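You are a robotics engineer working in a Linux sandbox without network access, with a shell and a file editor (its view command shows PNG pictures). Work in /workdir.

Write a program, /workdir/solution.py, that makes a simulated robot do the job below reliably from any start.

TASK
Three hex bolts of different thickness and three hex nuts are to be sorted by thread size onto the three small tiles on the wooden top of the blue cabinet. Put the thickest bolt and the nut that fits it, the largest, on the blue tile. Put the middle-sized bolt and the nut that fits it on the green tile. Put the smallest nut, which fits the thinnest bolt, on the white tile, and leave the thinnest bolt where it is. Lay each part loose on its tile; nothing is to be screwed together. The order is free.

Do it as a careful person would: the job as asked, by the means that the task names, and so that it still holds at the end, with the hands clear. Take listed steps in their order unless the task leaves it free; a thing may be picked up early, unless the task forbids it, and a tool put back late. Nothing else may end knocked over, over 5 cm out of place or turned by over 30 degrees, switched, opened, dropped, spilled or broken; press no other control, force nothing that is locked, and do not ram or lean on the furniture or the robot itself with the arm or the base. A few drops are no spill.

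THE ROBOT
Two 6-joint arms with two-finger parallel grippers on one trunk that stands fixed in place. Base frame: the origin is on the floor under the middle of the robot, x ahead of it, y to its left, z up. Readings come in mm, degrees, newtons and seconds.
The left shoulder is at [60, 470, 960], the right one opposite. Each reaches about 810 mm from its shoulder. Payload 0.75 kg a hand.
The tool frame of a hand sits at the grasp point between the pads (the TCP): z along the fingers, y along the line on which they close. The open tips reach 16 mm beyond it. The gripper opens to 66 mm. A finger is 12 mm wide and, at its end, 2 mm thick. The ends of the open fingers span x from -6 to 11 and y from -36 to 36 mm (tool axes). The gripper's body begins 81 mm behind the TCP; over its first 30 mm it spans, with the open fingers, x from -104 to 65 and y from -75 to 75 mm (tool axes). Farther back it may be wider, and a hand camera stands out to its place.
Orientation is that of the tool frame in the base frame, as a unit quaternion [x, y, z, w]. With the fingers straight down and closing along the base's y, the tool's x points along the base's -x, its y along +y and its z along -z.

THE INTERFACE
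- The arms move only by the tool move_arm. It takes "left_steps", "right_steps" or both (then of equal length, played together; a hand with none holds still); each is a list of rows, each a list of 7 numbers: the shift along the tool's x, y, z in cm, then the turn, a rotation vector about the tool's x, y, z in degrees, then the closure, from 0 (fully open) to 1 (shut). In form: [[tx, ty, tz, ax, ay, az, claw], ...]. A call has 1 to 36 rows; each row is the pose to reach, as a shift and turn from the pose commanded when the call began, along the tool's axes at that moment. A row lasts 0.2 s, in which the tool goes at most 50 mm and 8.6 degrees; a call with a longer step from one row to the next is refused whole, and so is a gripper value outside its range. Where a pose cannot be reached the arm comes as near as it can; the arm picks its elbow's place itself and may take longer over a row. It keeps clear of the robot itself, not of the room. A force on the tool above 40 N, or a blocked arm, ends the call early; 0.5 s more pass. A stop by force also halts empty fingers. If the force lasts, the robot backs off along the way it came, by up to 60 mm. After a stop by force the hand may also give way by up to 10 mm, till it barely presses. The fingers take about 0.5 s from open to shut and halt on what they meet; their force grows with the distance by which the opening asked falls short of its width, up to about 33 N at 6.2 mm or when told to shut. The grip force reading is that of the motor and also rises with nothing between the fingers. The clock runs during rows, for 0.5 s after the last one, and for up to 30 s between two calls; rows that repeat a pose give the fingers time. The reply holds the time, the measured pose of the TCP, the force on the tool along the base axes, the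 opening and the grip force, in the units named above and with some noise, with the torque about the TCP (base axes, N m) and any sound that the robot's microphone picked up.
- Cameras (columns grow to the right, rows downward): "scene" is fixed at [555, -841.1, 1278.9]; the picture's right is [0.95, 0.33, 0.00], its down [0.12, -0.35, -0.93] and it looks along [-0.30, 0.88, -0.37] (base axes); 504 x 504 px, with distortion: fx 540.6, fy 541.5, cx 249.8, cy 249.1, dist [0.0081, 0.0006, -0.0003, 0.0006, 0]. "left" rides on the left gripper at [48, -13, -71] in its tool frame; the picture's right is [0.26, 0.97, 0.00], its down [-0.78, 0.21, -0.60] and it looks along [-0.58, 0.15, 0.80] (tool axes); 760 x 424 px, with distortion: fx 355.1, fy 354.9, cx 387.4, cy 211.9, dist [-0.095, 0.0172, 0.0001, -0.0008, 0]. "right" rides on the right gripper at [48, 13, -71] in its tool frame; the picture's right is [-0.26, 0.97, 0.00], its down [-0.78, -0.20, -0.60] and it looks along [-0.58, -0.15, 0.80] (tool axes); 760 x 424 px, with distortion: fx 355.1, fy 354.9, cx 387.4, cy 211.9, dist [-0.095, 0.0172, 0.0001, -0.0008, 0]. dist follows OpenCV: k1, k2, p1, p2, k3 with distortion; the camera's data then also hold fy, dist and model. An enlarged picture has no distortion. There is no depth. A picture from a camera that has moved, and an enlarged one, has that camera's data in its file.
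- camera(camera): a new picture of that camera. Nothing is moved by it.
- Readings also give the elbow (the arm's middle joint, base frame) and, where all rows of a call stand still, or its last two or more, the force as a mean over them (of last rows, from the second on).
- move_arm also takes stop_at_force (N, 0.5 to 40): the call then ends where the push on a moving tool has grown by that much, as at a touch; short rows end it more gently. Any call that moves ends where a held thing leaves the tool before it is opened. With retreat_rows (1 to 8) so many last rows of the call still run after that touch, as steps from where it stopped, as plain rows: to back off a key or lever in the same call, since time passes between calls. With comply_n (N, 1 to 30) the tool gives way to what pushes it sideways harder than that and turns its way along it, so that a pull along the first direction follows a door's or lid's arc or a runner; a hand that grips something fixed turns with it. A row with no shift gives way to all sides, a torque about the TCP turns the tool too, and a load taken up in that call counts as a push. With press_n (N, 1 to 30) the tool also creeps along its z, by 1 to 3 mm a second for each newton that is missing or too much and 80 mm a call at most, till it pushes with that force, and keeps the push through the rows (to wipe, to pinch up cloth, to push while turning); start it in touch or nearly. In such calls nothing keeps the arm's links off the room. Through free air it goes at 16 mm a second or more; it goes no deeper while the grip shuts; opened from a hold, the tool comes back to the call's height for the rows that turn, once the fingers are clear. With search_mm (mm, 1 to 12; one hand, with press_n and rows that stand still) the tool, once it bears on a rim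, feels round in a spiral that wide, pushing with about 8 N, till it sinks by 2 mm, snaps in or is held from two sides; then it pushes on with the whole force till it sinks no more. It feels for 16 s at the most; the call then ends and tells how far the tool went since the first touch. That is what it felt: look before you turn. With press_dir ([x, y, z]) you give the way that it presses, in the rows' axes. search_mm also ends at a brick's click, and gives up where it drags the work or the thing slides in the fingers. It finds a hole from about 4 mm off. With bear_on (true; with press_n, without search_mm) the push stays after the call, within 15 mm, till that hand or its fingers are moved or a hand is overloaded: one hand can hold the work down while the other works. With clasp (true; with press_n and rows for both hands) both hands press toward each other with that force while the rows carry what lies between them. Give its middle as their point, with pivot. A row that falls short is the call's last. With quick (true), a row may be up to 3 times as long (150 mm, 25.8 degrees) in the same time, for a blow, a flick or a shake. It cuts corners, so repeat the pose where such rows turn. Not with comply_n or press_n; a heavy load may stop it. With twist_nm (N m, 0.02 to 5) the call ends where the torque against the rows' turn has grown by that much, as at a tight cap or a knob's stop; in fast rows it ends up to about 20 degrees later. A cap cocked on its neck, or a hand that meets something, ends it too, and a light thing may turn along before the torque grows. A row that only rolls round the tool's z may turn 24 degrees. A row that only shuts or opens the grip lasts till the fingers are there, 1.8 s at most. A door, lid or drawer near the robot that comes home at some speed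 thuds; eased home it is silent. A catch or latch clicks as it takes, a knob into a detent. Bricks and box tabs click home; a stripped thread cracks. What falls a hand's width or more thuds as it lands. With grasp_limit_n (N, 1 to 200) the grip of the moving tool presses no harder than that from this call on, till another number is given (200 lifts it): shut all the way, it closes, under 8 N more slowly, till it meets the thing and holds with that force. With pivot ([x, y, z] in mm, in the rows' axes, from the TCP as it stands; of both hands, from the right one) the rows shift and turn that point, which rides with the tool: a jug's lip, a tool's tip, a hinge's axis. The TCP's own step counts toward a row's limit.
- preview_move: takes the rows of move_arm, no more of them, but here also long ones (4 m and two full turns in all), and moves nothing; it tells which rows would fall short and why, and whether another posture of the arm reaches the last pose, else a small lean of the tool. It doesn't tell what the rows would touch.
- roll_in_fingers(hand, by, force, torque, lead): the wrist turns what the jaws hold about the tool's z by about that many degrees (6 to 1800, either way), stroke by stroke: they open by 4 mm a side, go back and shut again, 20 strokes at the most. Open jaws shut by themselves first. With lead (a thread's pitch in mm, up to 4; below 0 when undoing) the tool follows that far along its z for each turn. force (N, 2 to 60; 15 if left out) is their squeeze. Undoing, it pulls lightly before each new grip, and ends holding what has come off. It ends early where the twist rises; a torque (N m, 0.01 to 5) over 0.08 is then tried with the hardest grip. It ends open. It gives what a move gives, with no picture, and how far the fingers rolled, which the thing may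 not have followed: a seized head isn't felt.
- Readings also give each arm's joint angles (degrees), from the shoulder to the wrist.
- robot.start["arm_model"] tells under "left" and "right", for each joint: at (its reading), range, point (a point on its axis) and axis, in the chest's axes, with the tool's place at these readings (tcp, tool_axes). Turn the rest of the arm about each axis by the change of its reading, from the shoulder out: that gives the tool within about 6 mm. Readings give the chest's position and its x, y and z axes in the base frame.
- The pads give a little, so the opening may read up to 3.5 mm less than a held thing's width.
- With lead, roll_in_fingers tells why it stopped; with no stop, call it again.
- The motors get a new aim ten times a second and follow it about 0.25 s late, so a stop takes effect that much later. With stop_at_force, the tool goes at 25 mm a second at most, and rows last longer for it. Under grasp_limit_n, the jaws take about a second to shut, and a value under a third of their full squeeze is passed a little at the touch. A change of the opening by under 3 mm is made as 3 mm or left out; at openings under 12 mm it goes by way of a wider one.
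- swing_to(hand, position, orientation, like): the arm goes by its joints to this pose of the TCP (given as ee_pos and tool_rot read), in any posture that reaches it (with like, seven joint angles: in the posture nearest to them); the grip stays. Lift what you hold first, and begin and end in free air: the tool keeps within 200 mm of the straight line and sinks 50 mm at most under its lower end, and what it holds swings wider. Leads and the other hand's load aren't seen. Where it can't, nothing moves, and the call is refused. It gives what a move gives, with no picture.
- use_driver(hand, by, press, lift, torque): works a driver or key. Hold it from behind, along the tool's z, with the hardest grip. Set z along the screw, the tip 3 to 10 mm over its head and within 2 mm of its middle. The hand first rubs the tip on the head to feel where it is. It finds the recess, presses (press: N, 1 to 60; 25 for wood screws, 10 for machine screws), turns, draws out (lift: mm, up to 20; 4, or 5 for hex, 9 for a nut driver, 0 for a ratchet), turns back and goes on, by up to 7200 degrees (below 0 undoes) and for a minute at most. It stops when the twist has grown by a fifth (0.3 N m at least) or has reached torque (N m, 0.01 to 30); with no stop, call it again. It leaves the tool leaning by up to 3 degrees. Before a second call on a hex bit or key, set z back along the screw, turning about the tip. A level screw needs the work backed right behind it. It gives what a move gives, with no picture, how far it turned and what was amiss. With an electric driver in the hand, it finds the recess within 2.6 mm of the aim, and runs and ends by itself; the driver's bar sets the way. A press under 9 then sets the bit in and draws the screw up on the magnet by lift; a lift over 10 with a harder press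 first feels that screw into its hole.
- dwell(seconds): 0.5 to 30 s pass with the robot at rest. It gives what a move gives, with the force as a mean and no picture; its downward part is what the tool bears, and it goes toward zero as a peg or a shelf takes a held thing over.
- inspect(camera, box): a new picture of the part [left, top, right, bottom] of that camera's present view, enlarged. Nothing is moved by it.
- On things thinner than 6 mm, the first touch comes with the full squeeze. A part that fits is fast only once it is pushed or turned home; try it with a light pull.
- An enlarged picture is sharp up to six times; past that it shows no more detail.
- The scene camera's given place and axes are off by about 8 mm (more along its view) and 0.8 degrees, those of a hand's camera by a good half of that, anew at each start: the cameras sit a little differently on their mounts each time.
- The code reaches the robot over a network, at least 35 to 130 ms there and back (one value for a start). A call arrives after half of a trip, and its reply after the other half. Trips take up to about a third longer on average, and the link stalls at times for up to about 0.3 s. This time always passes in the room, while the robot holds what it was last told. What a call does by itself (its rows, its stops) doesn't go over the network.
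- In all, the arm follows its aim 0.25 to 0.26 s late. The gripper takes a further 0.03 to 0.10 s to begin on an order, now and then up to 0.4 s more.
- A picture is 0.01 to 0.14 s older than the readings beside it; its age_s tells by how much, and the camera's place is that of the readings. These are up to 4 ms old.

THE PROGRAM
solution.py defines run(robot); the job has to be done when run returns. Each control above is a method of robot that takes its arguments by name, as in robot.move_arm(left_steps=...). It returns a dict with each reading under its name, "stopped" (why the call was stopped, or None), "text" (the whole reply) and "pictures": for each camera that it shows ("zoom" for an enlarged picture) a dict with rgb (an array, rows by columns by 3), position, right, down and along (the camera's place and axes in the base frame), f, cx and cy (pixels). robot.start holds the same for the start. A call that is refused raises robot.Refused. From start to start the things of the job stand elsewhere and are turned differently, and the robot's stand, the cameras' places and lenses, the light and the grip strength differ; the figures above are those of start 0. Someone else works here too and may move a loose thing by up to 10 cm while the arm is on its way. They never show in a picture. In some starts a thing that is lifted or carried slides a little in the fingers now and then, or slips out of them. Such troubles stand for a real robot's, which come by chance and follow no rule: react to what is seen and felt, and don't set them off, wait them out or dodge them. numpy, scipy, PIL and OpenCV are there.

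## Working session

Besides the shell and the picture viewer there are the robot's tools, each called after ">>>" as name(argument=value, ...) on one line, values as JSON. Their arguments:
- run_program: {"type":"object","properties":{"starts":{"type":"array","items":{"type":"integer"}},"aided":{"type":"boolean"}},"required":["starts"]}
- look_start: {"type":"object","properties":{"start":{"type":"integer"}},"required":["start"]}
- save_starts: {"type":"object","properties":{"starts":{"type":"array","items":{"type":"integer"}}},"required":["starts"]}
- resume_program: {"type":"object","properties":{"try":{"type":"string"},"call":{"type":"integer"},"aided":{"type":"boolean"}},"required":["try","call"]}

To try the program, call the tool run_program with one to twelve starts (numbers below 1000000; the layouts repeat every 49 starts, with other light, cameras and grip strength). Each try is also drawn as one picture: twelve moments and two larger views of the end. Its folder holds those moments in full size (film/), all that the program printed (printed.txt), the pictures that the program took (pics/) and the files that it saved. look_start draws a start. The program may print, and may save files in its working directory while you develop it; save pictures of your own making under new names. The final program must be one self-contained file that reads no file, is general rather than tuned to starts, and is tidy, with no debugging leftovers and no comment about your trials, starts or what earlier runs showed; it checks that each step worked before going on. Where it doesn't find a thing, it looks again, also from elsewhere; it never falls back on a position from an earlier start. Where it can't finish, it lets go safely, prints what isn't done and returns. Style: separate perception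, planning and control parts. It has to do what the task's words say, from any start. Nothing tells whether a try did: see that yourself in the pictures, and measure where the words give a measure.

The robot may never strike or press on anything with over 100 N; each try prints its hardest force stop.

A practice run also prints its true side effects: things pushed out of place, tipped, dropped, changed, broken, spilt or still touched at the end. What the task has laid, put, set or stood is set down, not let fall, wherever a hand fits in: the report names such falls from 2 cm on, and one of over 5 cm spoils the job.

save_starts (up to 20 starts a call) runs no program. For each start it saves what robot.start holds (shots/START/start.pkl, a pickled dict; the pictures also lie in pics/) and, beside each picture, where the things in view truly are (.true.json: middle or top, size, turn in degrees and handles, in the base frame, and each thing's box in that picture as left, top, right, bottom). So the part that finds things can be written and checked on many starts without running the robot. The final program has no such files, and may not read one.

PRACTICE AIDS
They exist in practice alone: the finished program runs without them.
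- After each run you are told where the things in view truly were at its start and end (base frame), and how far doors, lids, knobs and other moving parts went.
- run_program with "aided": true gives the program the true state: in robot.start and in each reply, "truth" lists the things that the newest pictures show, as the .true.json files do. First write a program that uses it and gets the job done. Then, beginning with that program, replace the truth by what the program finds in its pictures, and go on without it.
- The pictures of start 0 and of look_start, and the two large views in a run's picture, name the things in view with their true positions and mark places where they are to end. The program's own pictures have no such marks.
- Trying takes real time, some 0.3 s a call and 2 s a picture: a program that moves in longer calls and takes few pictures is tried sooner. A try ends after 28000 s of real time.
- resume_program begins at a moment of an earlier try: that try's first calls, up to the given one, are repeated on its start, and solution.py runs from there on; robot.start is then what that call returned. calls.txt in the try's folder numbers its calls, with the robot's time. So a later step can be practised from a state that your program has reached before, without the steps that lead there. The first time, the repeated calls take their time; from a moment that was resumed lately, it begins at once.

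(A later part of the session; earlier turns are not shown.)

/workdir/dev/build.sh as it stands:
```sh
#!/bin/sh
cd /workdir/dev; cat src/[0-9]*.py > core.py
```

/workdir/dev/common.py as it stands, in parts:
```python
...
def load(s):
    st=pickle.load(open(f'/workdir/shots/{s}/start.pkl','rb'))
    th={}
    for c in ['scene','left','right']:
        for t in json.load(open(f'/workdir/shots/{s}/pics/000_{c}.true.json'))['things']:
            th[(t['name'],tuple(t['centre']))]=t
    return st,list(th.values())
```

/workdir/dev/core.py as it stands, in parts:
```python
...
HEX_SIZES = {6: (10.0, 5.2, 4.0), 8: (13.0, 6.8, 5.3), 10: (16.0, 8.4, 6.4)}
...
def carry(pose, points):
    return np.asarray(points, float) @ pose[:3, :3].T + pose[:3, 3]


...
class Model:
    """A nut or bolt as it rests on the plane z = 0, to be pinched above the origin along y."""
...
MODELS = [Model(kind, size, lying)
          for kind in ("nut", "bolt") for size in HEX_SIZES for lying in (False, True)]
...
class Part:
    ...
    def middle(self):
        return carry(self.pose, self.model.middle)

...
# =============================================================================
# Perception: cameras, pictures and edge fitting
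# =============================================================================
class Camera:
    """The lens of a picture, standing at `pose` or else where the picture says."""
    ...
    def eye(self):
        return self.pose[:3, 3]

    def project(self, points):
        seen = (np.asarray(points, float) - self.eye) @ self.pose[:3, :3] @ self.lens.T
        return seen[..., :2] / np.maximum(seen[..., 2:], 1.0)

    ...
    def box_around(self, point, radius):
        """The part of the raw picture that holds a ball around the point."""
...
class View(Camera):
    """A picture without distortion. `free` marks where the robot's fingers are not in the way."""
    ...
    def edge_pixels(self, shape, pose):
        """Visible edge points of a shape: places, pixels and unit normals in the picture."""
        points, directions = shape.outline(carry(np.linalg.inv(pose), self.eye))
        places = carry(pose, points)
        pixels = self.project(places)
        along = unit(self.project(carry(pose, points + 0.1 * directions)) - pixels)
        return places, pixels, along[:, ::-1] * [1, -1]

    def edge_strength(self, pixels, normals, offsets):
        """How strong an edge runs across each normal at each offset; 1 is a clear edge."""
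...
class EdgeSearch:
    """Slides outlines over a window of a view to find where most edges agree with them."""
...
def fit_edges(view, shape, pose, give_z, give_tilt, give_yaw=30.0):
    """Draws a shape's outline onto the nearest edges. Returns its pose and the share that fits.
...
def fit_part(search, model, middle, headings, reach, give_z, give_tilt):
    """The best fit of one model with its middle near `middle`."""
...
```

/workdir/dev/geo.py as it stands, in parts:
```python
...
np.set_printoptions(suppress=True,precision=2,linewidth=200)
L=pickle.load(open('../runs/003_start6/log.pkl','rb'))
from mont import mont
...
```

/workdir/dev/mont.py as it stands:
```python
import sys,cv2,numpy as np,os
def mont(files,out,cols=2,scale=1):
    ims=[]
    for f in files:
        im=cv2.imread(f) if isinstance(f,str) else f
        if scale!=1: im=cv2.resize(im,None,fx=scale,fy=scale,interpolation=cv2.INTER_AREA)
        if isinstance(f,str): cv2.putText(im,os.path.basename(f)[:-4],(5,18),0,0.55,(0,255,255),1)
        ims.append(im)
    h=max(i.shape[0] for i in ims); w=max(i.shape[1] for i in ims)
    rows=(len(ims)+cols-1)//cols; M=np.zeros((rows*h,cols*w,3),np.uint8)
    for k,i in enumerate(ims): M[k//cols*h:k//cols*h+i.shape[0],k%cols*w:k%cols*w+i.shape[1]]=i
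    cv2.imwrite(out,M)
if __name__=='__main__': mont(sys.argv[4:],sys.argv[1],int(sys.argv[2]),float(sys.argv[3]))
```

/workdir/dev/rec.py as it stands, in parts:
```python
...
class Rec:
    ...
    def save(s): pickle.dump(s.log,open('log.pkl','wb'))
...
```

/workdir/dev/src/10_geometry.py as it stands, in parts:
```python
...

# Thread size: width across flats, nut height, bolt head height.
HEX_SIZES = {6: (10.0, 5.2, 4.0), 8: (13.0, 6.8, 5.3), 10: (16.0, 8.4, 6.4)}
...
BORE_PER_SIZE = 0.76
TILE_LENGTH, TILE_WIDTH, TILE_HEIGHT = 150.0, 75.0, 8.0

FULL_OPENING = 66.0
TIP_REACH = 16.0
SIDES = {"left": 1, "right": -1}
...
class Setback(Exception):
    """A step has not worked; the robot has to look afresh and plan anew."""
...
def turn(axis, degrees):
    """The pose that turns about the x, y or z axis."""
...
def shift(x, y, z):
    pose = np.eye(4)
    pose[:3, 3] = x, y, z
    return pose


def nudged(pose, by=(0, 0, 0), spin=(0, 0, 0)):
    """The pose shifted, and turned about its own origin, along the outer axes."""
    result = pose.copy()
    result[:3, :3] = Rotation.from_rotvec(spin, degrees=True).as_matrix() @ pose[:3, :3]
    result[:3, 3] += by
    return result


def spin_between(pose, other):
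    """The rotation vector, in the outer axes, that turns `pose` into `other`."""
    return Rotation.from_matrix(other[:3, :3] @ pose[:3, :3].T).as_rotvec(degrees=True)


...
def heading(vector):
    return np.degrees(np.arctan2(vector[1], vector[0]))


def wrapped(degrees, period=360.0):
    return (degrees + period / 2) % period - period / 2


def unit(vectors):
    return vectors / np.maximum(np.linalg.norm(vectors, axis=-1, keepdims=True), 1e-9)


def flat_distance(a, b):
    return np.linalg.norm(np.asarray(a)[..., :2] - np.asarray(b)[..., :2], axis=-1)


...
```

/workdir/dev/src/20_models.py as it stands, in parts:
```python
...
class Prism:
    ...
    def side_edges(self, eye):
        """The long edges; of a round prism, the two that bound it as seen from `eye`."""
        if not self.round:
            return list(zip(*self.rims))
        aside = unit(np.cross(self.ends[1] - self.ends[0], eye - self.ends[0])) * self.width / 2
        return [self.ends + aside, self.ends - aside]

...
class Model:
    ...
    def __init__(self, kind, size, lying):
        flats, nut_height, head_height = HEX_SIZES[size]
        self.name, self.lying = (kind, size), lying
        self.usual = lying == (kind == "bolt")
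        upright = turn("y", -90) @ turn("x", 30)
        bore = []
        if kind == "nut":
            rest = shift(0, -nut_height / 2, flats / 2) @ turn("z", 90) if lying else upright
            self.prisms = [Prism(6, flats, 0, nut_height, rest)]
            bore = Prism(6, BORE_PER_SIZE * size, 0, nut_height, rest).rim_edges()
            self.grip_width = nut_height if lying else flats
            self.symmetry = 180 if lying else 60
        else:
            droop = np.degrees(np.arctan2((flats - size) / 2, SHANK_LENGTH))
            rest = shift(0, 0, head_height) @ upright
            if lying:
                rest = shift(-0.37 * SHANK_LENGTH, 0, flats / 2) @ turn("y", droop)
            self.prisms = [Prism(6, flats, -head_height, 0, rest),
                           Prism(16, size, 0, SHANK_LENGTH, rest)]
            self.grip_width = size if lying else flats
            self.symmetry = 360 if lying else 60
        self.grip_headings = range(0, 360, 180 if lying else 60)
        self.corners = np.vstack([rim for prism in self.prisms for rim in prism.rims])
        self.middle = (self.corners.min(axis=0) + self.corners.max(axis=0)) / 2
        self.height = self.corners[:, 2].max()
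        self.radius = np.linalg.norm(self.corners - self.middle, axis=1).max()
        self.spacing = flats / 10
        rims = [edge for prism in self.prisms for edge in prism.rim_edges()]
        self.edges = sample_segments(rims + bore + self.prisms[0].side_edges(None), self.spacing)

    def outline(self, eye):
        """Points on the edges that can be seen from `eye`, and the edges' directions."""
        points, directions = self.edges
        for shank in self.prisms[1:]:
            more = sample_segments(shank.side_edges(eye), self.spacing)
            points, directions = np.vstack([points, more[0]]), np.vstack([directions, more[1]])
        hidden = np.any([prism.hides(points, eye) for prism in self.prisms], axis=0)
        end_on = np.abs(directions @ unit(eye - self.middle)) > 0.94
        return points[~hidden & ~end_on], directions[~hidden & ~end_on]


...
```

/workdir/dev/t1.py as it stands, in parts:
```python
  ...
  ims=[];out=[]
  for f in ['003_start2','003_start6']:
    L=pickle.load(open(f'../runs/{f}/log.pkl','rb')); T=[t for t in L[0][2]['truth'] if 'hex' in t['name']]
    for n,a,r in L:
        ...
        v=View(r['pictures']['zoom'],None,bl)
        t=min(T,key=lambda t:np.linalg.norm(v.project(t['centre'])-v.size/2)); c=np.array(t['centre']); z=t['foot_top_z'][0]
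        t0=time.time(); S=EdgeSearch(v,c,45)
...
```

View /workdir/dev/v/m.png

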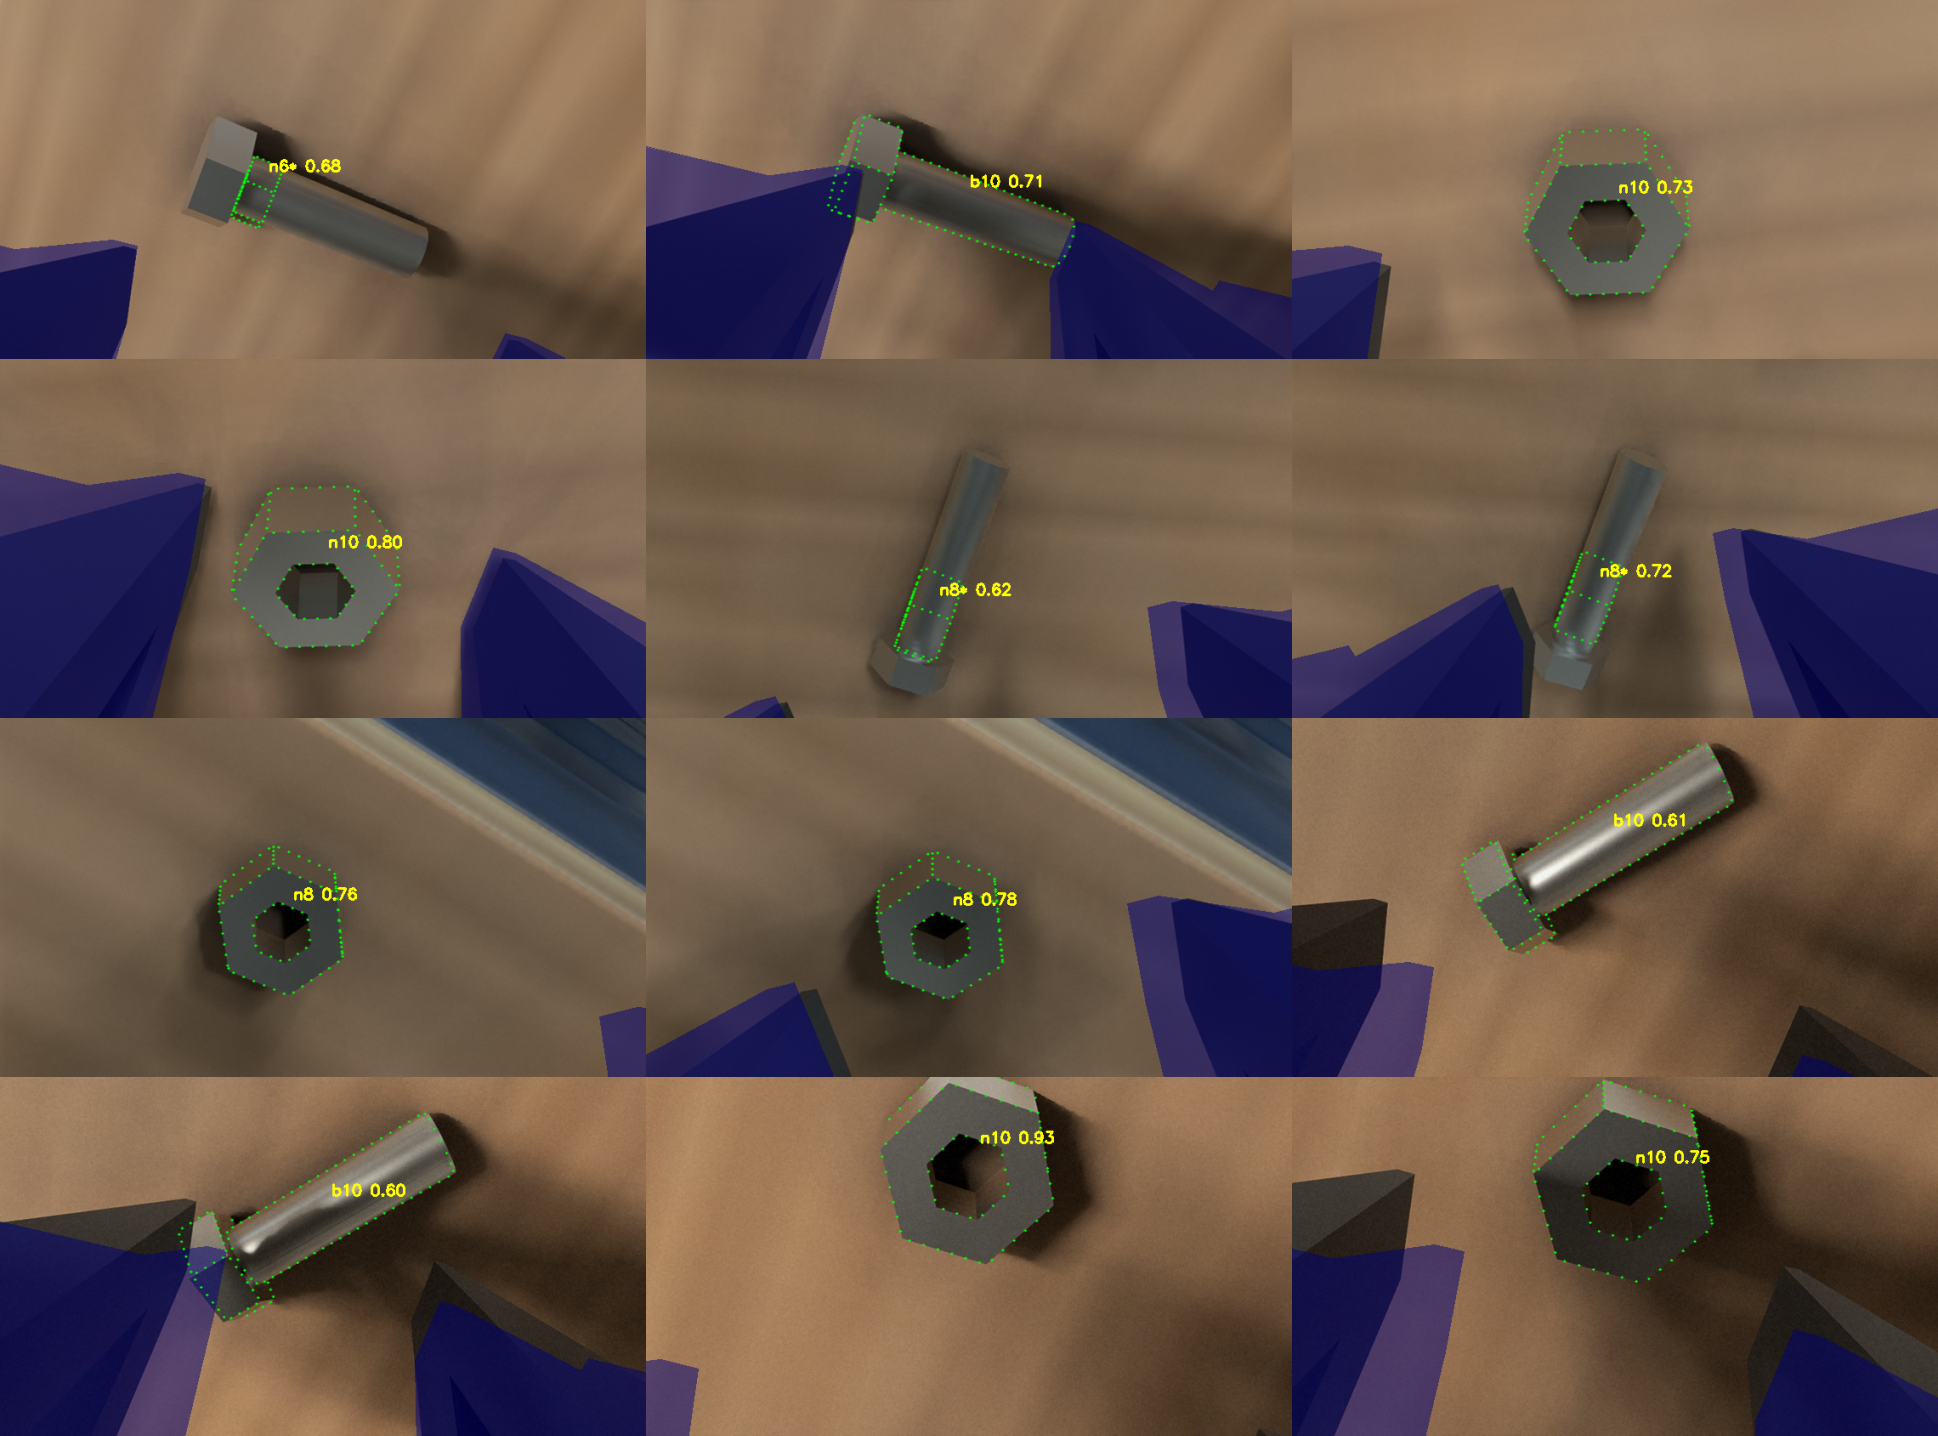

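```bash
cd /workdir/dev; cat > t2.py <<'E'
import pickle,time,sys
import core
from core import *
from scipy.optimize import least_squares
np.set_printoptions(suppress=True,precision=2,linewidth=200,floatmode='fixed',sign=' ')
for f in ['003_start2','003_start6']:
    L=pickle.load(open(f'../runs/{f}/log.pkl','rb')); T=[t for t in L[0][2]['truth'] if 'hex' in t['name']]
    for n,a,r in L:
        if n!='inspect': continue
        s=a['camera']
        v=View(r['pictures']['zoom'])
        t=min(T,key=lambda t:np.linalg.norm(v.project(t['centre'])-v.size/2)); c=np.array(t['centre']); z=t['foot_top_z'][0]
        w=t['name'].split(); name=(w[3],dict(six=6,eight=8,ten=10)[w[1]]); size=name[1]
        m=[m for m in MODELS if m.name==name and m.usual][0]
        b=fit_part(EdgeSearch(v,c,60),m,np.r_[c[:2],z+m.middle[2]],range(0,m.symmetry,6),25,6,3 if s!='scene' else .7)
        H=HEX_SIZES[size]
        def mk(g):
            if name[0]=='nut': HEX_SIZES[size]=(H[0],g[0],H[2]); core.BORE_PER_SIZE=g[1]/size
            else: HEX_SIZES[size]=(H[0],H[1],g[0]); core.SHANK_LENGTH=g[1]
            mm=Model(*name,m.lying); HEX_SIZES[size]=H; core.SHANK_LENGTH=35; core.BORE_PER_SIZE=.76
            return mm
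        g=np.array([H[1],.76*size] if name[0]=='nut' else [H[2],35.]); pose=b.pose
        for st in [.25,.1,.04]:
            for k in (1,0):
                best=[]
                for d in np.arange(-3,4)*st:
                    gg=g.copy(); gg[k]+=d; mm=mk(gg); p,sc=fit_edges(v,mm,pose,6,3 if s!='scene' else .3)
                    _,px,nn=v.edge_pixels(mm,p); e=v.edge_strength(px,nn,np.array([0.,0]))[:,0]
                    best.append((np.sqrt(e).mean(),sc,gg,p))
                _,sc,g,pose=max(best,key=lambda x:x[0])
        print(s,name,g,round(b.score,2),round(sc,2),carry(pose,m.middle)-c,np.degrees(pose[:2,2]))
E
python3 t2.py | sort -k2,3
```

```text
left ('bolt', 10) [  7.00  34.75] 0.61 0.75 [-7.16  9.85  6.48] [ 3.25 -1.36]
left ('bolt', 10) [  7.11  35.43] 0.59 0.71 [-4.85  8.56  4.32] [ 2.68 -0.99]
left ('bolt', 10) [  7.15  35.33] 0.63 0.76 [ 0.46 -5.21 -0.35] [-0.22  0.23]
left ('bolt', 10) [  7.23  35.45] 0.65 0.86 [ 0.28 -5.79 -1.23] [-0.15  0.42]
scene ('bolt', 10) [  6.96  35.17] 0.69 0.85 [  2.40  -5.80 -12.40] [ 1.45  0.44]
scene ('bolt', 10) [  7.21  35.75] 0.68 0.74 [-12.71  20.86 -20.59] [-0.40 -0.53]
scene ('bolt', 6) [  4.29  34.18] 0.62 0.65 [-7.02 15.91 19.09] [ 1.41 -1.71]
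scene ('bolt', 6) [  4.44  36.17] 0.65 0.87 [  2.40  -7.58 -39.22] [ 1.61  0.81]
right ('bolt', 8) [  5.55  34.75] 0.53 0.61 [ 3.71 -4.18  4.41] [ 0.55  4.15]
right ('bolt', 8) [  5.55  35.10] 0.68 0.76 [ 0.10 -0.76  1.82] [-0.07  2.84]
right ('bolt', 8) [  5.76  36.05] 0.55 0.63 [ 5.36 -2.67  1.45] [ 1.11  2.66]
right ('bolt', 8) [  5.80  34.09] 0.71 0.78 [ 0.95  0.12 -0.55] [ 0.62  1.23]
scene ('bolt', 8) [  5.86  35.42] 0.51 0.57 [ -0.10  -7.12 -19.17] [-0.20 -1.07]
scene ('bolt', 8) [  5.86  35.72] 0.61 0.64 [-14.83  13.63 -18.73] [ 0.02 -0.04]
left ('nut', 10) [ 7.88  7.64] 0.87 0.94 [-5.97 11.95  8.36] [ 1.94 -2.44]
left ('nut', 10) [ 8.17  7.64] 0.75 0.76 [-4.33 10.93  7.54] [ 1.67 -2.17]
left ('nut', 10) [ 8.54  7.64] 0.8 0.8 [ 2.05 -1.28  1.92] [-0.29  0.51]
left ('nut', 10) [ 8.65  7.66] 0.73 0.74 [ 2.24 -1.52  1.79] [-0.45  0.45]
scene ('nut', 10) [ 7.23  7.56] 0.9 0.83 [ 2.75 -6.77 -1.19] [ 2.27  0.16]
scene ('nut', 10) [ 8.32  7.50] 0.75 0.75 [-5.99 15.73 13.94] [ 0.12  0.40]
right ('nut', 6) [ 5.10  4.71] 0.89 0.89 [-0.24 -0.04 -3.12] [-0.57  2.11]
right ('nut', 6) [ 5.26  4.75] 0.84 0.87 [-0.38  1.10 -2.93] [-1.23  1.73]
right ('nut', 6) [ 5.30  4.71] 0.76 0.76 [ 3.17 -1.80  0.07] [-0.14  1.98]
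right ('nut', 6) [ 5.61  4.71] 0.72 0.82 [ 3.64 -3.02 -2.02] [-0.68  1.56]
scene ('nut', 6) [ 4.03  4.60] 0.82 0.84 [ -2.66  -7.09 -27.68] [ 0.02 -0.71]
scene ('nut', 6) [ 5.55  4.56] 0.82 0.82 [-14.96  14.61 -25.45] [ 0.18 -0.38]
right ('nut', 8) [ 5.63  6.18] 0.73 0.75 [ 0.71  0.54  2.41] [-0.18  1.84]
right ('nut', 8) [ 6.70  6.18] 0.76 0.77 [ 2.84 -3.89  3.57] [ 0.36  2.17]
right ('nut', 8) [ 6.76  6.18] 0.81 0.8 [ 0.68 -0.50  0.91] [-0.23  2.06]
right ('nut', 8) [ 6.80  6.18] 0.78 0.78 [ 2.69 -2.35  3.72] [ 0.23  2.05]
scene ('nut', 8) [ 5.63  6.12] 0.78 0.75 [-12.97  14.68  -3.69] [-0.14 -0.24]
scene ('nut', 8) [ 5.63  6.14] 0.84 0.8 [ -0.84  -7.32 -12.05] [ 0.84 -0.16]
```

```bash
cd /workdir/dev; python3 - <<'E'
import re
p='src/10_geometry.py'; s=open(p).read()
a=s.index('# Thread size'); b=s.index('TILE_LENGTH')
s=s[:a]+'''SIZES = (6, 8, 10)
FLATS, BORE, NUT_HEIGHT, HEAD_HEIGHT = 1.6, 0.76, 0.85, 0.7  # times the thread size
SHANK_LENGTH = 35.0
'''+s[b:]
open(p,'w').write(s)
p='src/20_models.py'; s=open(p).read()
s=s.replace('flats, nut_height, head_height = HEX_SIZES[size]','flats, nut_height, head_height = FLATS * size, NUT_HEIGHT * size, HEAD_HEIGHT * size')
s=s.replace('BORE_PER_SIZE','BORE').replace('HEX_SIZES','SIZES').replace('shank.side_edges(eye), self.spacing)','shank.side_edges(eye), 3.0)')
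open(p,'w').write(s)
E
cat > src/50_kinematics.py <<'E'
# =============================================================================
# Planning: the arms' kinematics
# =============================================================================

def tip_pose(place, facing, lean=0.0, roll=0.0):
    """Fingers down with their tips at `place`, closing across the heading `facing`.

    With `lean` they point ahead along that heading, with `roll` to its left.
    """
    return shift(*place) @ turn("z", facing) @ turn("x", roll) @ turn("y", 180 - lean)


class Kinematics:
    """Joint angles: azimuth, upper arm's elevation, elbow's bend, and the wrist's three turns."""

    LOWEST = np.array([-150, 15, 14, -120, 15, -165])
    HIGHEST = np.array([150, 150, 160, 120, 123, 165])

    def __init__(self, start, side):
        model = start["arm_model"][side]
        shoulder, elbow, wrist = np.array(model["point"])[[1, 3, 5]]
        self.shoulder = shoulder + start["chest position"]
        self.upper_arm = np.linalg.norm(elbow - shoulder)
        self.forearm = np.linalg.norm(wrist - elbow)
        self.hand = np.linalg.norm(model["tcp"] - wrist) + TIP_REACH

    def joints(self, tip):
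        upper, fore = self.upper_arm, self.forearm
        wrist = tip[:3, 3] - self.hand * tip[:3, 2] - self.shoulder
        bend = np.arccos(np.clip((wrist @ wrist - upper ** 2 - fore ** 2) / (2 * upper * fore), -1, 1))
        rise = (np.arctan2(wrist[2], np.hypot(*wrist[:2]))
                + np.arctan2(fore * np.sin(bend), upper + fore * np.cos(bend)))
        hand = (turn("z", heading(wrist)) @ turn("y", 90 - np.degrees(rise - bend))).T @ tip
        return np.array([heading(wrist), np.degrees(rise), np.degrees(bend), heading(hand[:, 2]),
                         np.degrees(np.arccos(np.clip(hand[2, 2], -1, 1))),
                         heading([-hand[2, 0], hand[2, 1]])])

    def tip(self, joints):
        azimuth, rise, bend, twist, pitch, roll = joints
        return (shift(*self.shoulder) @ turn("z", azimuth) @ turn("y", 90 - rise)
                @ shift(0, 0, self.upper_arm) @ turn("y", bend) @ shift(0, 0, self.forearm)
                @ turn("z", twist) @ turn("y", pitch) @ turn("z", roll) @ shift(0, 0, self.hand))

    def limited(self, joints):
        return np.clip(joints, self.LOWEST, self.HIGHEST)

    def reaches(self, tip):
        joints = self.joints(tip)
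        return (joints == self.limited(joints)).all()

    def azimuth(self, place):
        return heading(place - self.shoulder)

    def line(self, start, goal, pace):
        """Joint angles that take the tips straight from start to goal in steps of `pace` mm.

        The hand turns about the vertical in the direction that its last joint allows.
        """
        def swing_and_facing(pose):
            facing = heading([pose[1, 1] - pose[0, 0], -pose[0, 1] - pose[1, 0]])
            azimuth = self.azimuth(pose[:3, 3])
            return np.r_[pose[:3, 3], spin_between(tip_pose(pose[:3, 3], facing), pose),
                         azimuth + wrapped(facing - azimuth)]

        first, last = swing_and_facing(start), swing_and_facing(goal)
        change = last - first
        steps = int(np.ceil(max(np.linalg.norm(change[:3]) / pace, np.linalg.norm(change[3:]) / 6, 1)))
        return [self.limited(self.joints(nudged(tip_pose(way[:3], way[6]), spin=way[3:6])))
                for way in np.linspace(first, last, steps + 1)[1:]]


E
cat > src/70_control.py <<'E'
# =============================================================================
# Control: the arms
# =============================================================================

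class Arm:
    """Moves one arm's fingertips to given poses, allowing for the lag of its soft joints."""

    ROWS_PER_CALL = 36
    ROW_SHIFT, ROW_TURN = 45.0, 8.0

    def __init__(self, robot, side):
        self.robot, self.side = robot, side
        self.kinematics = Kinematics(robot.start, side)
        self.closure = 0.0
        # How many degrees each joint stays behind its aim when it turns back, and forth.
        self.lag = np.array([[-0.12, 0.22, -0.9, -0.1, -0.15, -0.15], [0.13, 2.15, 0.0, 0.1, 0.2, 0.2]])
        self.read(robot.start)
        self.aim, self.aim_is_known = self.tip, False

    def read(self, reply):
        tcp = shift(*reply[f"{self.side}_ee_pos"])
        tcp[:3, :3] = Rotation.from_quat(reply[f"{self.side}_tool_rot"]).as_matrix()
        self.tip = tcp @ shift(0, 0, TIP_REACH)
        self.opening = reply[f"{self.side}_width"]
        self.force = np.array(reply.get(f"{self.side}_mean force", reply[f"{self.side}_ft_force"]))

    def lag_band(self, joints):
        """The lags at this posture: the shoulder lifts the harder, the farther the arm is out."""
        reach = flat_distance(self.kinematics.tip(joints)[:3, 3], self.kinematics.shoulder)
        band = self.lag.copy()
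        band[1, 1] += 0.0048 * (reach - 450)
        return band

    def move(self, goal, pace=30.0, opening=None, free_air=True):
        """Takes the tips straight to `goal`. Moves in free air also refine the lags."""
        kinematics = self.kinematics
        if opening is not None:
            self.closure = 1 - opening / FULL_OPENING
        path = np.array([kinematics.joints(self.tip)] + kinematics.line(self.tip, goal, pace))
        lag, aims = kinematics.joints(self.aim) - path[0], []
        for before, joints in zip(path, path[1:]):
            band = self.lag_band(joints)
            lag = np.clip(np.clip(lag, *band) + 12 * (joints - before), *band)
            aims.append(kinematics.tip(joints + lag))
        self.play(aims + aims[-1:] * 2)
        if free_air:
            surprise = np.clip(path[-1] - kinematics.joints(self.tip), -0.6, 0.6)
            self.lag += 0.5 * surprise * (lag == band)
            self.lag[1] = np.maximum(self.lag[1], self.lag[0] + 0.05)

    def grip(self, opening):
        self.closure = 1 - opening / FULL_OPENING
        self.play([self.aim] * 4)

    def play(self, aims):
        """Sends tip poses as rows of move_arm. A call that ends early is a setback."""
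        rows = [self.aim]
        for aim in aims:
            by, spin, last = aim[:3, 3] - rows[-1][:3, 3], spin_between(rows[-1], aim), rows[-1]
            count = int(max(np.linalg.norm(by) / self.ROW_SHIFT, np.linalg.norm(spin) / self.ROW_TURN)) + 1
            rows += [nudged(last, by * k / count, spin * k / count) for k in range(1, count + 1)]
        for first in range(1, len(rows), self.ROWS_PER_CALL):
            batch = rows[first:first + self.ROWS_PER_CALL]
            reply = self.robot.move_arm(**{f"{self.side}_steps": [self.row(aim) for aim in batch]})
            self.read(reply)
            if reply["stopped"]:
                self.aim = min(batch, key=lambda aim: np.linalg.norm(aim[:3, 3] - self.tip[:3, 3]))
                self.aim_is_known = False
                raise Setback(f"the {self.side} arm {reply['stopped']}")
            self.aim = batch[-1]

    def row(self, aim):
        step = shift(0, 0, TIP_REACH) @ np.linalg.inv(self.aim) @ aim @ shift(0, 0, -TIP_REACH)
        return [*(step[:3, 3] / 10).tolist(), *spin_between(np.eye(4), step).tolist(), float(self.closure)]

    def fix_aim(self):
        """In free air: gives the arm an absolute aim, since rows only count from the last one."""
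        if self.aim_is_known:
            return
        tcp = self.aim @ shift(0, 0, -TIP_REACH)
        try:
            reply = self.robot.swing_to(hand=self.side, position=tcp[:3, 3].tolist(),
                                        orientation=Rotation.from_matrix(tcp[:3, :3]).as_quat().tolist())
        except self.robot.Refused:
            return
        self.read(reply)
        self.aim_is_known = not reply["stopped"]


E
cat > src/60_planning.py <<'E'
def plan_parking(kinematics, side, scene):
    """A high, drawn-in pose that keeps the arm out of the middle of the scene camera's view."""
    def pose_at(azimuth):
        return tip_pose(carry(shift(*kinematics.shoulder) @ turn("z", azimuth), [210, 0, 135]), azimuth)

    def off_centre(pose):
        hand = carry(pose, [[0, 0, 0], [-140, 0, -140], [0, 0, -250], [0, 75, -110], [0, -75, -110]])
        return -(unit(hand - scene.eye) @ scene.pose[:3, 2]).max()

    return max((pose_at(-SIDES[side] * inward) for inward in (65, 30, 0, -30)), key=off_centre)


E
./build.sh; head -12 rec.py > rec_only.py; tail -3 rec_only.py
cat core.py rec_only.py > ../solution.py; cat >> ../solution.py <<'E'
def run(robot):
    r=Rec(robot)
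    try:
        scene=Camera(r.start['pictures']['scene'])
        for s in SIDES:
            a=Arm(r,s); g=plan_parking(a.kinematics,s,scene)
            print(s,'mount',np.round((np.linalg.inv(a.tip)@Camera(r.start['pictures'][s]).pose)[:3,3],1))
            a.move(g); print(np.round(g[:3,3]),np.round(a.tip[:3,3]-g[:3,3],1)); a.fix_aim(); print(a.aim_is_known,np.round(a.tip[:3,3]-g[:3,3],1))
            a.read(r.dwell(seconds=1)); p=r.camera(camera=s)['pictures'][s]
            print(s,'mount',np.round((np.linalg.inv(a.tip)@Camera(p).pose)[:3,3],1))
        r.camera(camera='scene')
        for t in r.start['truth']:
            if 'hex' in t['name']: r.inspect(camera='scene',box=scene.box_around(np.array(t['centre']),60))
            if 'wall tile' in t['name']: r.inspect(camera='scene',box=scene.box_around(np.array(t['centre']),115))
    finally:
        r.save()
E
```

```text
        return g
    def note(s,**k): s.log.append(('note',k,{}))
    def save(s): pickle.dump(s.log,open('log.pkl','wb'))
```

>>> run_program(starts=[0,8,14,16,4], aided=true)

```text
start 0: the program ran to its end; ended at 15 s after 18 calls; force stops 0; side effects: none; picture: runs/004_start0/film.png
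truly, at the start (base frame, mm): size ten hex bolt middle [321.0, 62.0, 896.0], turned -56.0 degrees; wall tile middle [455.0, 53.0, 892.0], turned 56.0 degrees; size ten hex nut middle [398.0, -94.0, 892.0], turned -95.0 degrees; size eight hex bolt middle [317.0, -184.0, 894.0], turned -118.0 degrees; wall tile middle [489.0, -270.0, 892.0], turned -157.0 degrees; size eight hex nut middle [290.0, -300.0, 891.0], turned -10.0 degrees; size six hex nut middle [352.0, -148.0, 891.0], turned 152.0 degrees; wall tile middle [524.0, -126.0, 892.0], turned -174.0 degrees; tiling case right catch middle [389.0, 236.0, 986.0], turned to 0.0 degrees (shut 0.0, open 100.0); size six hex bolt middle [509.0, -128.0, 901.0], turned 96.0 degrees; top blue drawer middle [448.0, -27.0, 741.0], slid to 0.0 (shut 0.0, open 425.0); spray bottle middle [700.0, 74.0, 1023.0], turned -90.0 degrees; tiling case lid middle [528.0, 379.0, 1007.0], turned to -0.0 degrees (shut 0.0, open 100.0)
truly, at the end (base frame, mm): size ten hex bolt middle [321.0, 62.0, 896.0], turned -56.0 degrees; wall tile middle [455.0, 53.0, 892.0], turned 56.0 degrees; size ten hex nut middle [398.0, -94.0, 892.0], turned -95.0 degrees; size eight hex bolt middle [317.0, -184.0, 894.0], turned -118.0 degrees; wall tile middle [489.0, -270.0, 892.0], turned -157.0 degrees; size eight hex nut middle [290.0, -300.0, 891.0], turned -10.0 degrees; size six hex nut middle [352.0, -148.0, 891.0], turned 152.0 degrees; wall tile middle [524.0, -126.0, 892.0], turned -174.0 degrees; tiling case left catch middle [371.0, 491.0, 986.0], turned to 0.0 degrees (shut 0.0, open 100.0); tiling case lid middle [528.0, 379.0, 1007.0], turned to -0.0 degrees (shut 0.0, open 100.0); tiling case right catch middle [389.0, 236.0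, 986.0], turned to 0.0 degrees (shut 0.0, open 100.0); tiling case middle [506.0, 372.0, 933.0], turned -86.0 degrees
truly, parts that move: tiling case right catch turns from 0 (shut) to 100 (open) degrees: 0 at the start, 0 to 0 on the way, 0 at the end; top blue drawer slides from 0 (shut) to 425 (open) mm: 0 at the start, 0 to 0 on the way, 0 at the end; tiling case lid turns from 0 (shut) to 100 (open) degrees: -0 at the start, -0 to -0 on the way, -0 at the end; tiling case left catch turns from 0 (shut) to 100 (open) degrees: 0 at the start, 0 to 0 on the way, 0 at the end
left mount [ 47.5 -12.5 -86.9]
[ 242.  575. 1095.] [-1.6  1.4  1.1]
True [-0.6  0.2  1.6]
left mount [ 47.8 -12.9 -87. ]
right mount [ 48.6  12.5 -86.1]
[ 242. -575. 1095.] [-0.7  0.1  3.1]
True [ 0.  -0.6  2. ]
right mount [ 48.1  12.6 -86.2]

start 8: the program ran to its end; ended at 10 s after 17 calls; force stops 0; side effects: none; picture: runs/004_start8/film.png
truly, at the start (base frame, mm): size ten hex bolt middle [264.0, 265.0, 896.0], turned 78.0 degrees; wall tile middle [438.0, 329.0, 892.0], turned 163.0 degrees; size ten hex nut middle [358.0, 236.0, 892.0], turned 74.0 degrees; size eight hex bolt middle [350.0, 90.0, 894.0], turned -60.0 degrees; wall tile middle [392.0, -50.0, 892.0], turned 73.0 degrees; size eight hex nut middle [309.0, 35.0, 891.0], turned 85.0 degrees; wall tile middle [527.0, 155.0, 892.0], turned 173.0 degrees; tiling case right catch middle [389.0, 543.0, 986.0], turned to 0.0 degrees (shut 0.0, open 100.0); tiling case lid middle [528.0, 686.0, 1007.0], turned to -0.0 degrees (shut 0.0, open 100.0); spray bottle trigger middle [700.0, 418.0, 1113.0], turned to -0.0 degrees (shut 0.0, open 20.0); tiling case middle [506.0, 679.0, 933.0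], turned -86.0 degrees; tiling case left catch middle [371.0, 798.0, 986.0], turned to 0.0 degrees (shut 0.0, open 100.0); spray bottle middle [700.0, 382.0, 1023.0], turned -90.0 degrees; size six hex bolt middle [512.0, 156.0, 901.0], turned 83.0 degrees
truly, at the end (base frame, mm): size ten hex bolt middle [264.0, 265.0, 896.0], turned 78.0 degrees; wall tile middle [438.0, 329.0, 892.0], turned 163.0 degrees; size ten hex nut middle [358.0, 236.0, 892.0], turned 74.0 degrees; size eight hex bolt middle [350.0, 90.0, 894.0], turned -60.0 degrees; wall tile middle [392.0, -50.0, 892.0], turned 73.0 degrees; size eight hex nut middle [309.0, 35.0, 891.0], turned 85.0 degrees; wall tile middle [527.0, 155.0, 892.0], turned 173.0 degrees; tiling case right catch middle [389.0, 543.0, 986.0], turned to 0.0 degrees (shut 0.0, open 100.0); tiling case left catch middle [371.0, 798.0, 986.0], turned to 0.0 degrees (shut 0.0, open 100.0); tiling case lid middle [528.0, 686.0, 1007.0], turned to -0.0 degrees (shut 0.0, open 100.0); tiling case middle [506.0, 679.0, 933.0], turned -86.0 degrees
truly, parts that move: tiling case right catch turns from 0 (shut) to 100 (open) degrees: 0 at the start, 0 to 0 on the way, 0 at the end; tiling case lid turns from 0 (shut) to 100 (open) degrees: -0 at the start, -0 to -0 on the way, -0 at the end; spray bottle trigger turns from 0 (shut) to 20 (open) degrees: -0 at the start, -0 to -0 on the way, -0 at the end; tiling case left catch turns from 0 (shut) to 100 (open) degrees: 0 at the start, 0 to 0 on the way, 0 at the end
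left mount [ 47.6 -13.2 -87.1]
[ 242.  575. 1095.] [-0.5 -0.1  2.9]
True [-1.   0.4  2.1]
left mount [ 48.  -13.6 -87. ]
right mount [ 47.7  13.1 -85.9]
[ 242. -575. 1095.] [-0.8 -0.5  3.7]
True [-1.   0.2  3.8]
right mount [ 47.9  13.  -86.3]

start 14: the program ran to its end; ended at 12 s after 18 calls; force stops 0; side effects: none; picture: runs/004_start14/film.png
truly, at the start (base frame, mm): size ten hex bolt middle [339.0, 137.0, 896.0], turned -55.0 degrees; wall tile middle [547.0, 143.0, 892.0], turned -44.0 degrees; size ten hex nut middle [319.0, 15.0, 892.0], turned -104.0 degrees; size eight hex bolt middle [389.0, -87.0, 894.0], turned -102.0 degrees; wall tile middle [493.0, -207.0, 892.0], turned 5.0 degrees; size eight hex nut middle [351.0, -122.0, 891.0], turned 178.0 degrees; size six hex nut middle [398.0, -45.0, 891.0], turned 42.0 degrees; wall tile middle [499.0, -52.0, 892.0], turned 60.0 degrees; size six hex bolt middle [506.0, -39.0, 901.0], turned -30.0 degrees; tiling case right catch middle [392.0, 362.0, 986.0], turned to 0.0 degrees (shut 0.0, open 100.0); top blue drawer middle [498.0, -77.0, 741.0], slid to 0.0 (shut 0.0, open 425.0)
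truly, at the end (base frame, mm): size ten hex bolt middle [339.0, 137.0, 896.0], turned -55.0 degrees; wall tile middle [547.0, 143.0, 892.0], turned -44.0 degrees; size ten hex nut middle [319.0, 15.0, 892.0], turned -104.0 degrees; size eight hex bolt middle [389.0, -87.0, 894.0], turned -102.0 degrees; wall tile middle [493.0, -207.0, 892.0], turned 5.0 degrees; size eight hex nut middle [351.0, -122.0, 891.0], turned 178.0 degrees; size six hex nut middle [398.0, -45.0, 891.0], turned 42.0 degrees; wall tile middle [499.0, -52.0, 892.0], turned 60.0 degrees; tiling case right catch middle [392.0, 362.0, 986.0], turned to 0.0 degrees (shut 0.0, open 100.0); tiling case left catch middle [374.0, 617.0, 986.0], turned to 0.0 degrees (shut 0.0, open 100.0)
truly, parts that move: tiling case right catch turns from 0 (shut) to 100 (open) degrees: 0 at the start, 0 to 0 on the way, 0 at the end; top blue drawer slides from 0 (shut) to 425 (open) mm: 0 at the start, 0 to 0 on the way, 0 at the end; tiling case left catch turns from 0 (shut) to 100 (open) degrees: 0 at the start, 0 to 0 on the way, 0 at the end
left mount [ 48.8 -13.3 -87. ]
[ 149.  280. 1095.] [-1.3  1.   4.5]
True [-1.1  1.6  3.5]
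left mount [ 48.2 -13.1 -87.2]
right mount [ 47.6  12.6 -86.4]
[ 149. -280. 1095.] [-0.1 -1.4  4.8]
True [-0.9 -2.6  2.4]
right mount [ 48.   12.3 -86. ]

start 16: the program ran to its end; ended at 13 s after 18 calls; force stops 0; side effects: none; picture: runs/004_start16/film.png
truly, at the start (base frame, mm): size ten hex bolt middle [284.0, 354.0, 896.0], turned -94.0 degrees; wall tile middle [497.0, 378.0, 892.0], turned 6.0 degrees; size ten hex nut middle [400.0, 274.0, 892.0], turned 160.0 degrees; size eight hex bolt middle [293.0, 159.0, 894.0], turned 98.0 degrees; wall tile middle [480.0, 16.0, 892.0], turned 114.0 degrees; size eight hex nut middle [318.0, -3.0, 891.0], turned 75.0 degrees; size six hex nut middle [296.0, 213.0, 891.0], turned 31.0 degrees; wall tile middle [517.0, 196.0, 892.0], turned 76.0 degrees; tiling case right catch middle [389.0, 567.0, 986.0], turned to 0.0 degrees (shut 0.0, open 100.0); size six hex bolt middle [520.0, 211.0, 901.0], turned -14.0 degrees; tiling case lid middle [528.0, 710.0, 1007.0], turned to -0.0 degrees (shut 0.0, open 100.0); spray bottle middle [700.0, 406.0, 1023.0], turned -90.0 degrees; tiling case middle [506.0, 703.0, 933.0], turned -86.0 degrees
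truly, at the end (base frame, mm): size ten hex bolt middle [284.0, 354.0, 896.0], turned -94.0 degrees; wall tile middle [497.0, 378.0, 892.0], turned 6.0 degrees; size ten hex nut middle [400.0, 274.0, 892.0], turned 160.0 degrees; size eight hex bolt middle [293.0, 159.0, 894.0], turned 98.0 degrees; wall tile middle [480.0, 16.0, 892.0], turned 114.0 degrees; size eight hex nut middle [318.0, -3.0, 891.0], turned 75.0 degrees; size six hex nut middle [296.0, 213.0, 891.0], turned 31.0 degrees; wall tile middle [517.0, 196.0, 892.0], turned 76.0 degrees; tiling case right catch middle [389.0, 567.0, 986.0], turned to 0.0 degrees (shut 0.0, open 100.0); size six hex bolt middle [520.0, 211.0, 901.0], turned -14.0 degrees
truly, parts that move: tiling case right catch turns from 0 (shut) to 100 (open) degrees: 0 at the start, 0 to 0 on the way, 0 at the end; tiling case lid turns from 0 (shut) to 100 (open) degrees: -0 at the start, -0 to -0 on the way, -0 at the end
left mount [ 46.8 -12.7 -87. ]
[ 149.  280. 1095.] [0.9 0.4 2.4]
True [-0.1  0.3  2.6]
left mount [ 47.3 -12.2 -86.9]
right mount [ 48.6  12.9 -85.7]
[ 149. -280. 1095.] [-1.1 -1.5  3.4]
True [-0.  -0.2  2.1]
right mount [ 47.9  13.  -86. ]

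start 4: the program ran to its end; ended at 15 s after 18 calls; force stops 0; side effects: none; picture: runs/004_start4/film.png
truly, at the start (base frame, mm): size ten hex bolt middle [259.0, 175.0, 896.0], turned -125.0 degrees; wall tile middle [378.0, 237.0, 892.0], turned 64.0 degrees; size ten hex nut middle [330.0, 132.0, 892.0], turned 172.0 degrees; size eight hex bolt middle [318.0, -29.0, 894.0], turned 46.0 degrees; wall tile middle [447.0, -146.0, 892.0], turned 147.0 degrees; size eight hex nut middle [340.0, -172.0, 891.0], turned 151.0 degrees; size six hex nut middle [255.0, 29.0, 891.0], turned 142.0 degrees; wall tile middle [442.0, 31.0, 892.0], turned -160.0 degrees; tiling case right catch middle [297.0, 412.0, 986.0], turned to 0.0 degrees (shut 0.0, open 100.0); size six hex bolt middle [428.0, 25.0, 901.0], turned 110.0 degrees; spray bottle middle [608.0, 251.0, 1023.0], turned -90.0 degrees; top blue drawer middle [448.0, -27.0, 741.0], slid to 0.0 (shut 0.0, open 425.0); tiling case lid middle [436.0, 555.0, 1007.0], turned to -0.0 degrees (shut 0.0, open 100.0); tiling case middle [414.0, 548.0, 933.0], turned -86.0 degrees
truly, at the end (base frame, mm): size ten hex bolt middle [259.0, 175.0, 896.0], turned -125.0 degrees; wall tile middle [378.0, 237.0, 892.0], turned 64.0 degrees; size ten hex nut middle [330.0, 132.0, 892.0], turned 172.0 degrees; size eight hex bolt middle [318.0, -29.0, 894.0], turned 46.0 degrees; wall tile middle [447.0, -146.0, 892.0], turned 147.0 degrees; size eight hex nut middle [340.0, -172.0, 891.0], turned 151.0 degrees; size six hex nut middle [255.0, 29.0, 891.0], turned 142.0 degrees; wall tile middle [442.0, 31.0, 892.0], turned -160.0 degrees; tiling case left catch middle [279.0, 667.0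, 986.0], turned to 0.0 degrees (shut 0.0, open 100.0); tiling case right catch middle [297.0, 412.0, 986.0], turned to 0.0 degrees (shut 0.0, open 100.0); tiling case lid middle [436.0, 555.0, 1007.0], turned to -0.0 degrees (shut 0.0, open 100.0); tiling case middle [414.0, 548.0, 933.0], turned -86.0 degrees
truly, parts that move: tiling case right catch turns from 0 (shut) to 100 (open) degrees: 0 at the start, 0 to 0 on the way, 0 at the end; top blue drawer slides from 0 (shut) to 425 (open) mm: 0 at the start, 0 to 0 on the way, 0 at the end; tiling case lid turns from 0 (shut) to 100 (open) degrees: -0 at the start, -0 to -0 on the way, -0 at the end; tiling case left catch turns from 0 (shut) to 100 (open) degrees: 0 at the start, 0 to 0 on the way, 0 at the end
left mount [ 47.6 -12.3 -86.8]
[ 242.  575. 1095.] [2.  1.4 2.2]
True [2.1 1.5 2.3]
left mount [ 47.2 -12.9 -87.2]
right mount [ 47.5  12.8 -84.8]
[ 242. -575. 1095.] [-2.7 -1.3  1.4]
True [-0.8 -0.1  1.9]
right mount [ 47.5  12.5 -85.4]
```

```bash
cd /workdir/dev; R=../runs; python3 mont.py v/m.png 4 1 $(ls $R/004_start0/pics/*scene.png | tail -1) $(ls $R/004_start0/pics/*zoom.png | head -3) $(ls $R/004_start16/pics/*scene.png | tail -1) $(ls $R/004_start16/pics/*zoom.png | sed -n '2p;4p;8p') $(ls $R/004_start8/pics/*scene.png | tail -1) $(ls $R/004_start4/pics/*scene.png | tail -1) $(ls $R/004_start14/pics/*zoom.png | sed -n '4p;5p')
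```

```text
(no output)
```

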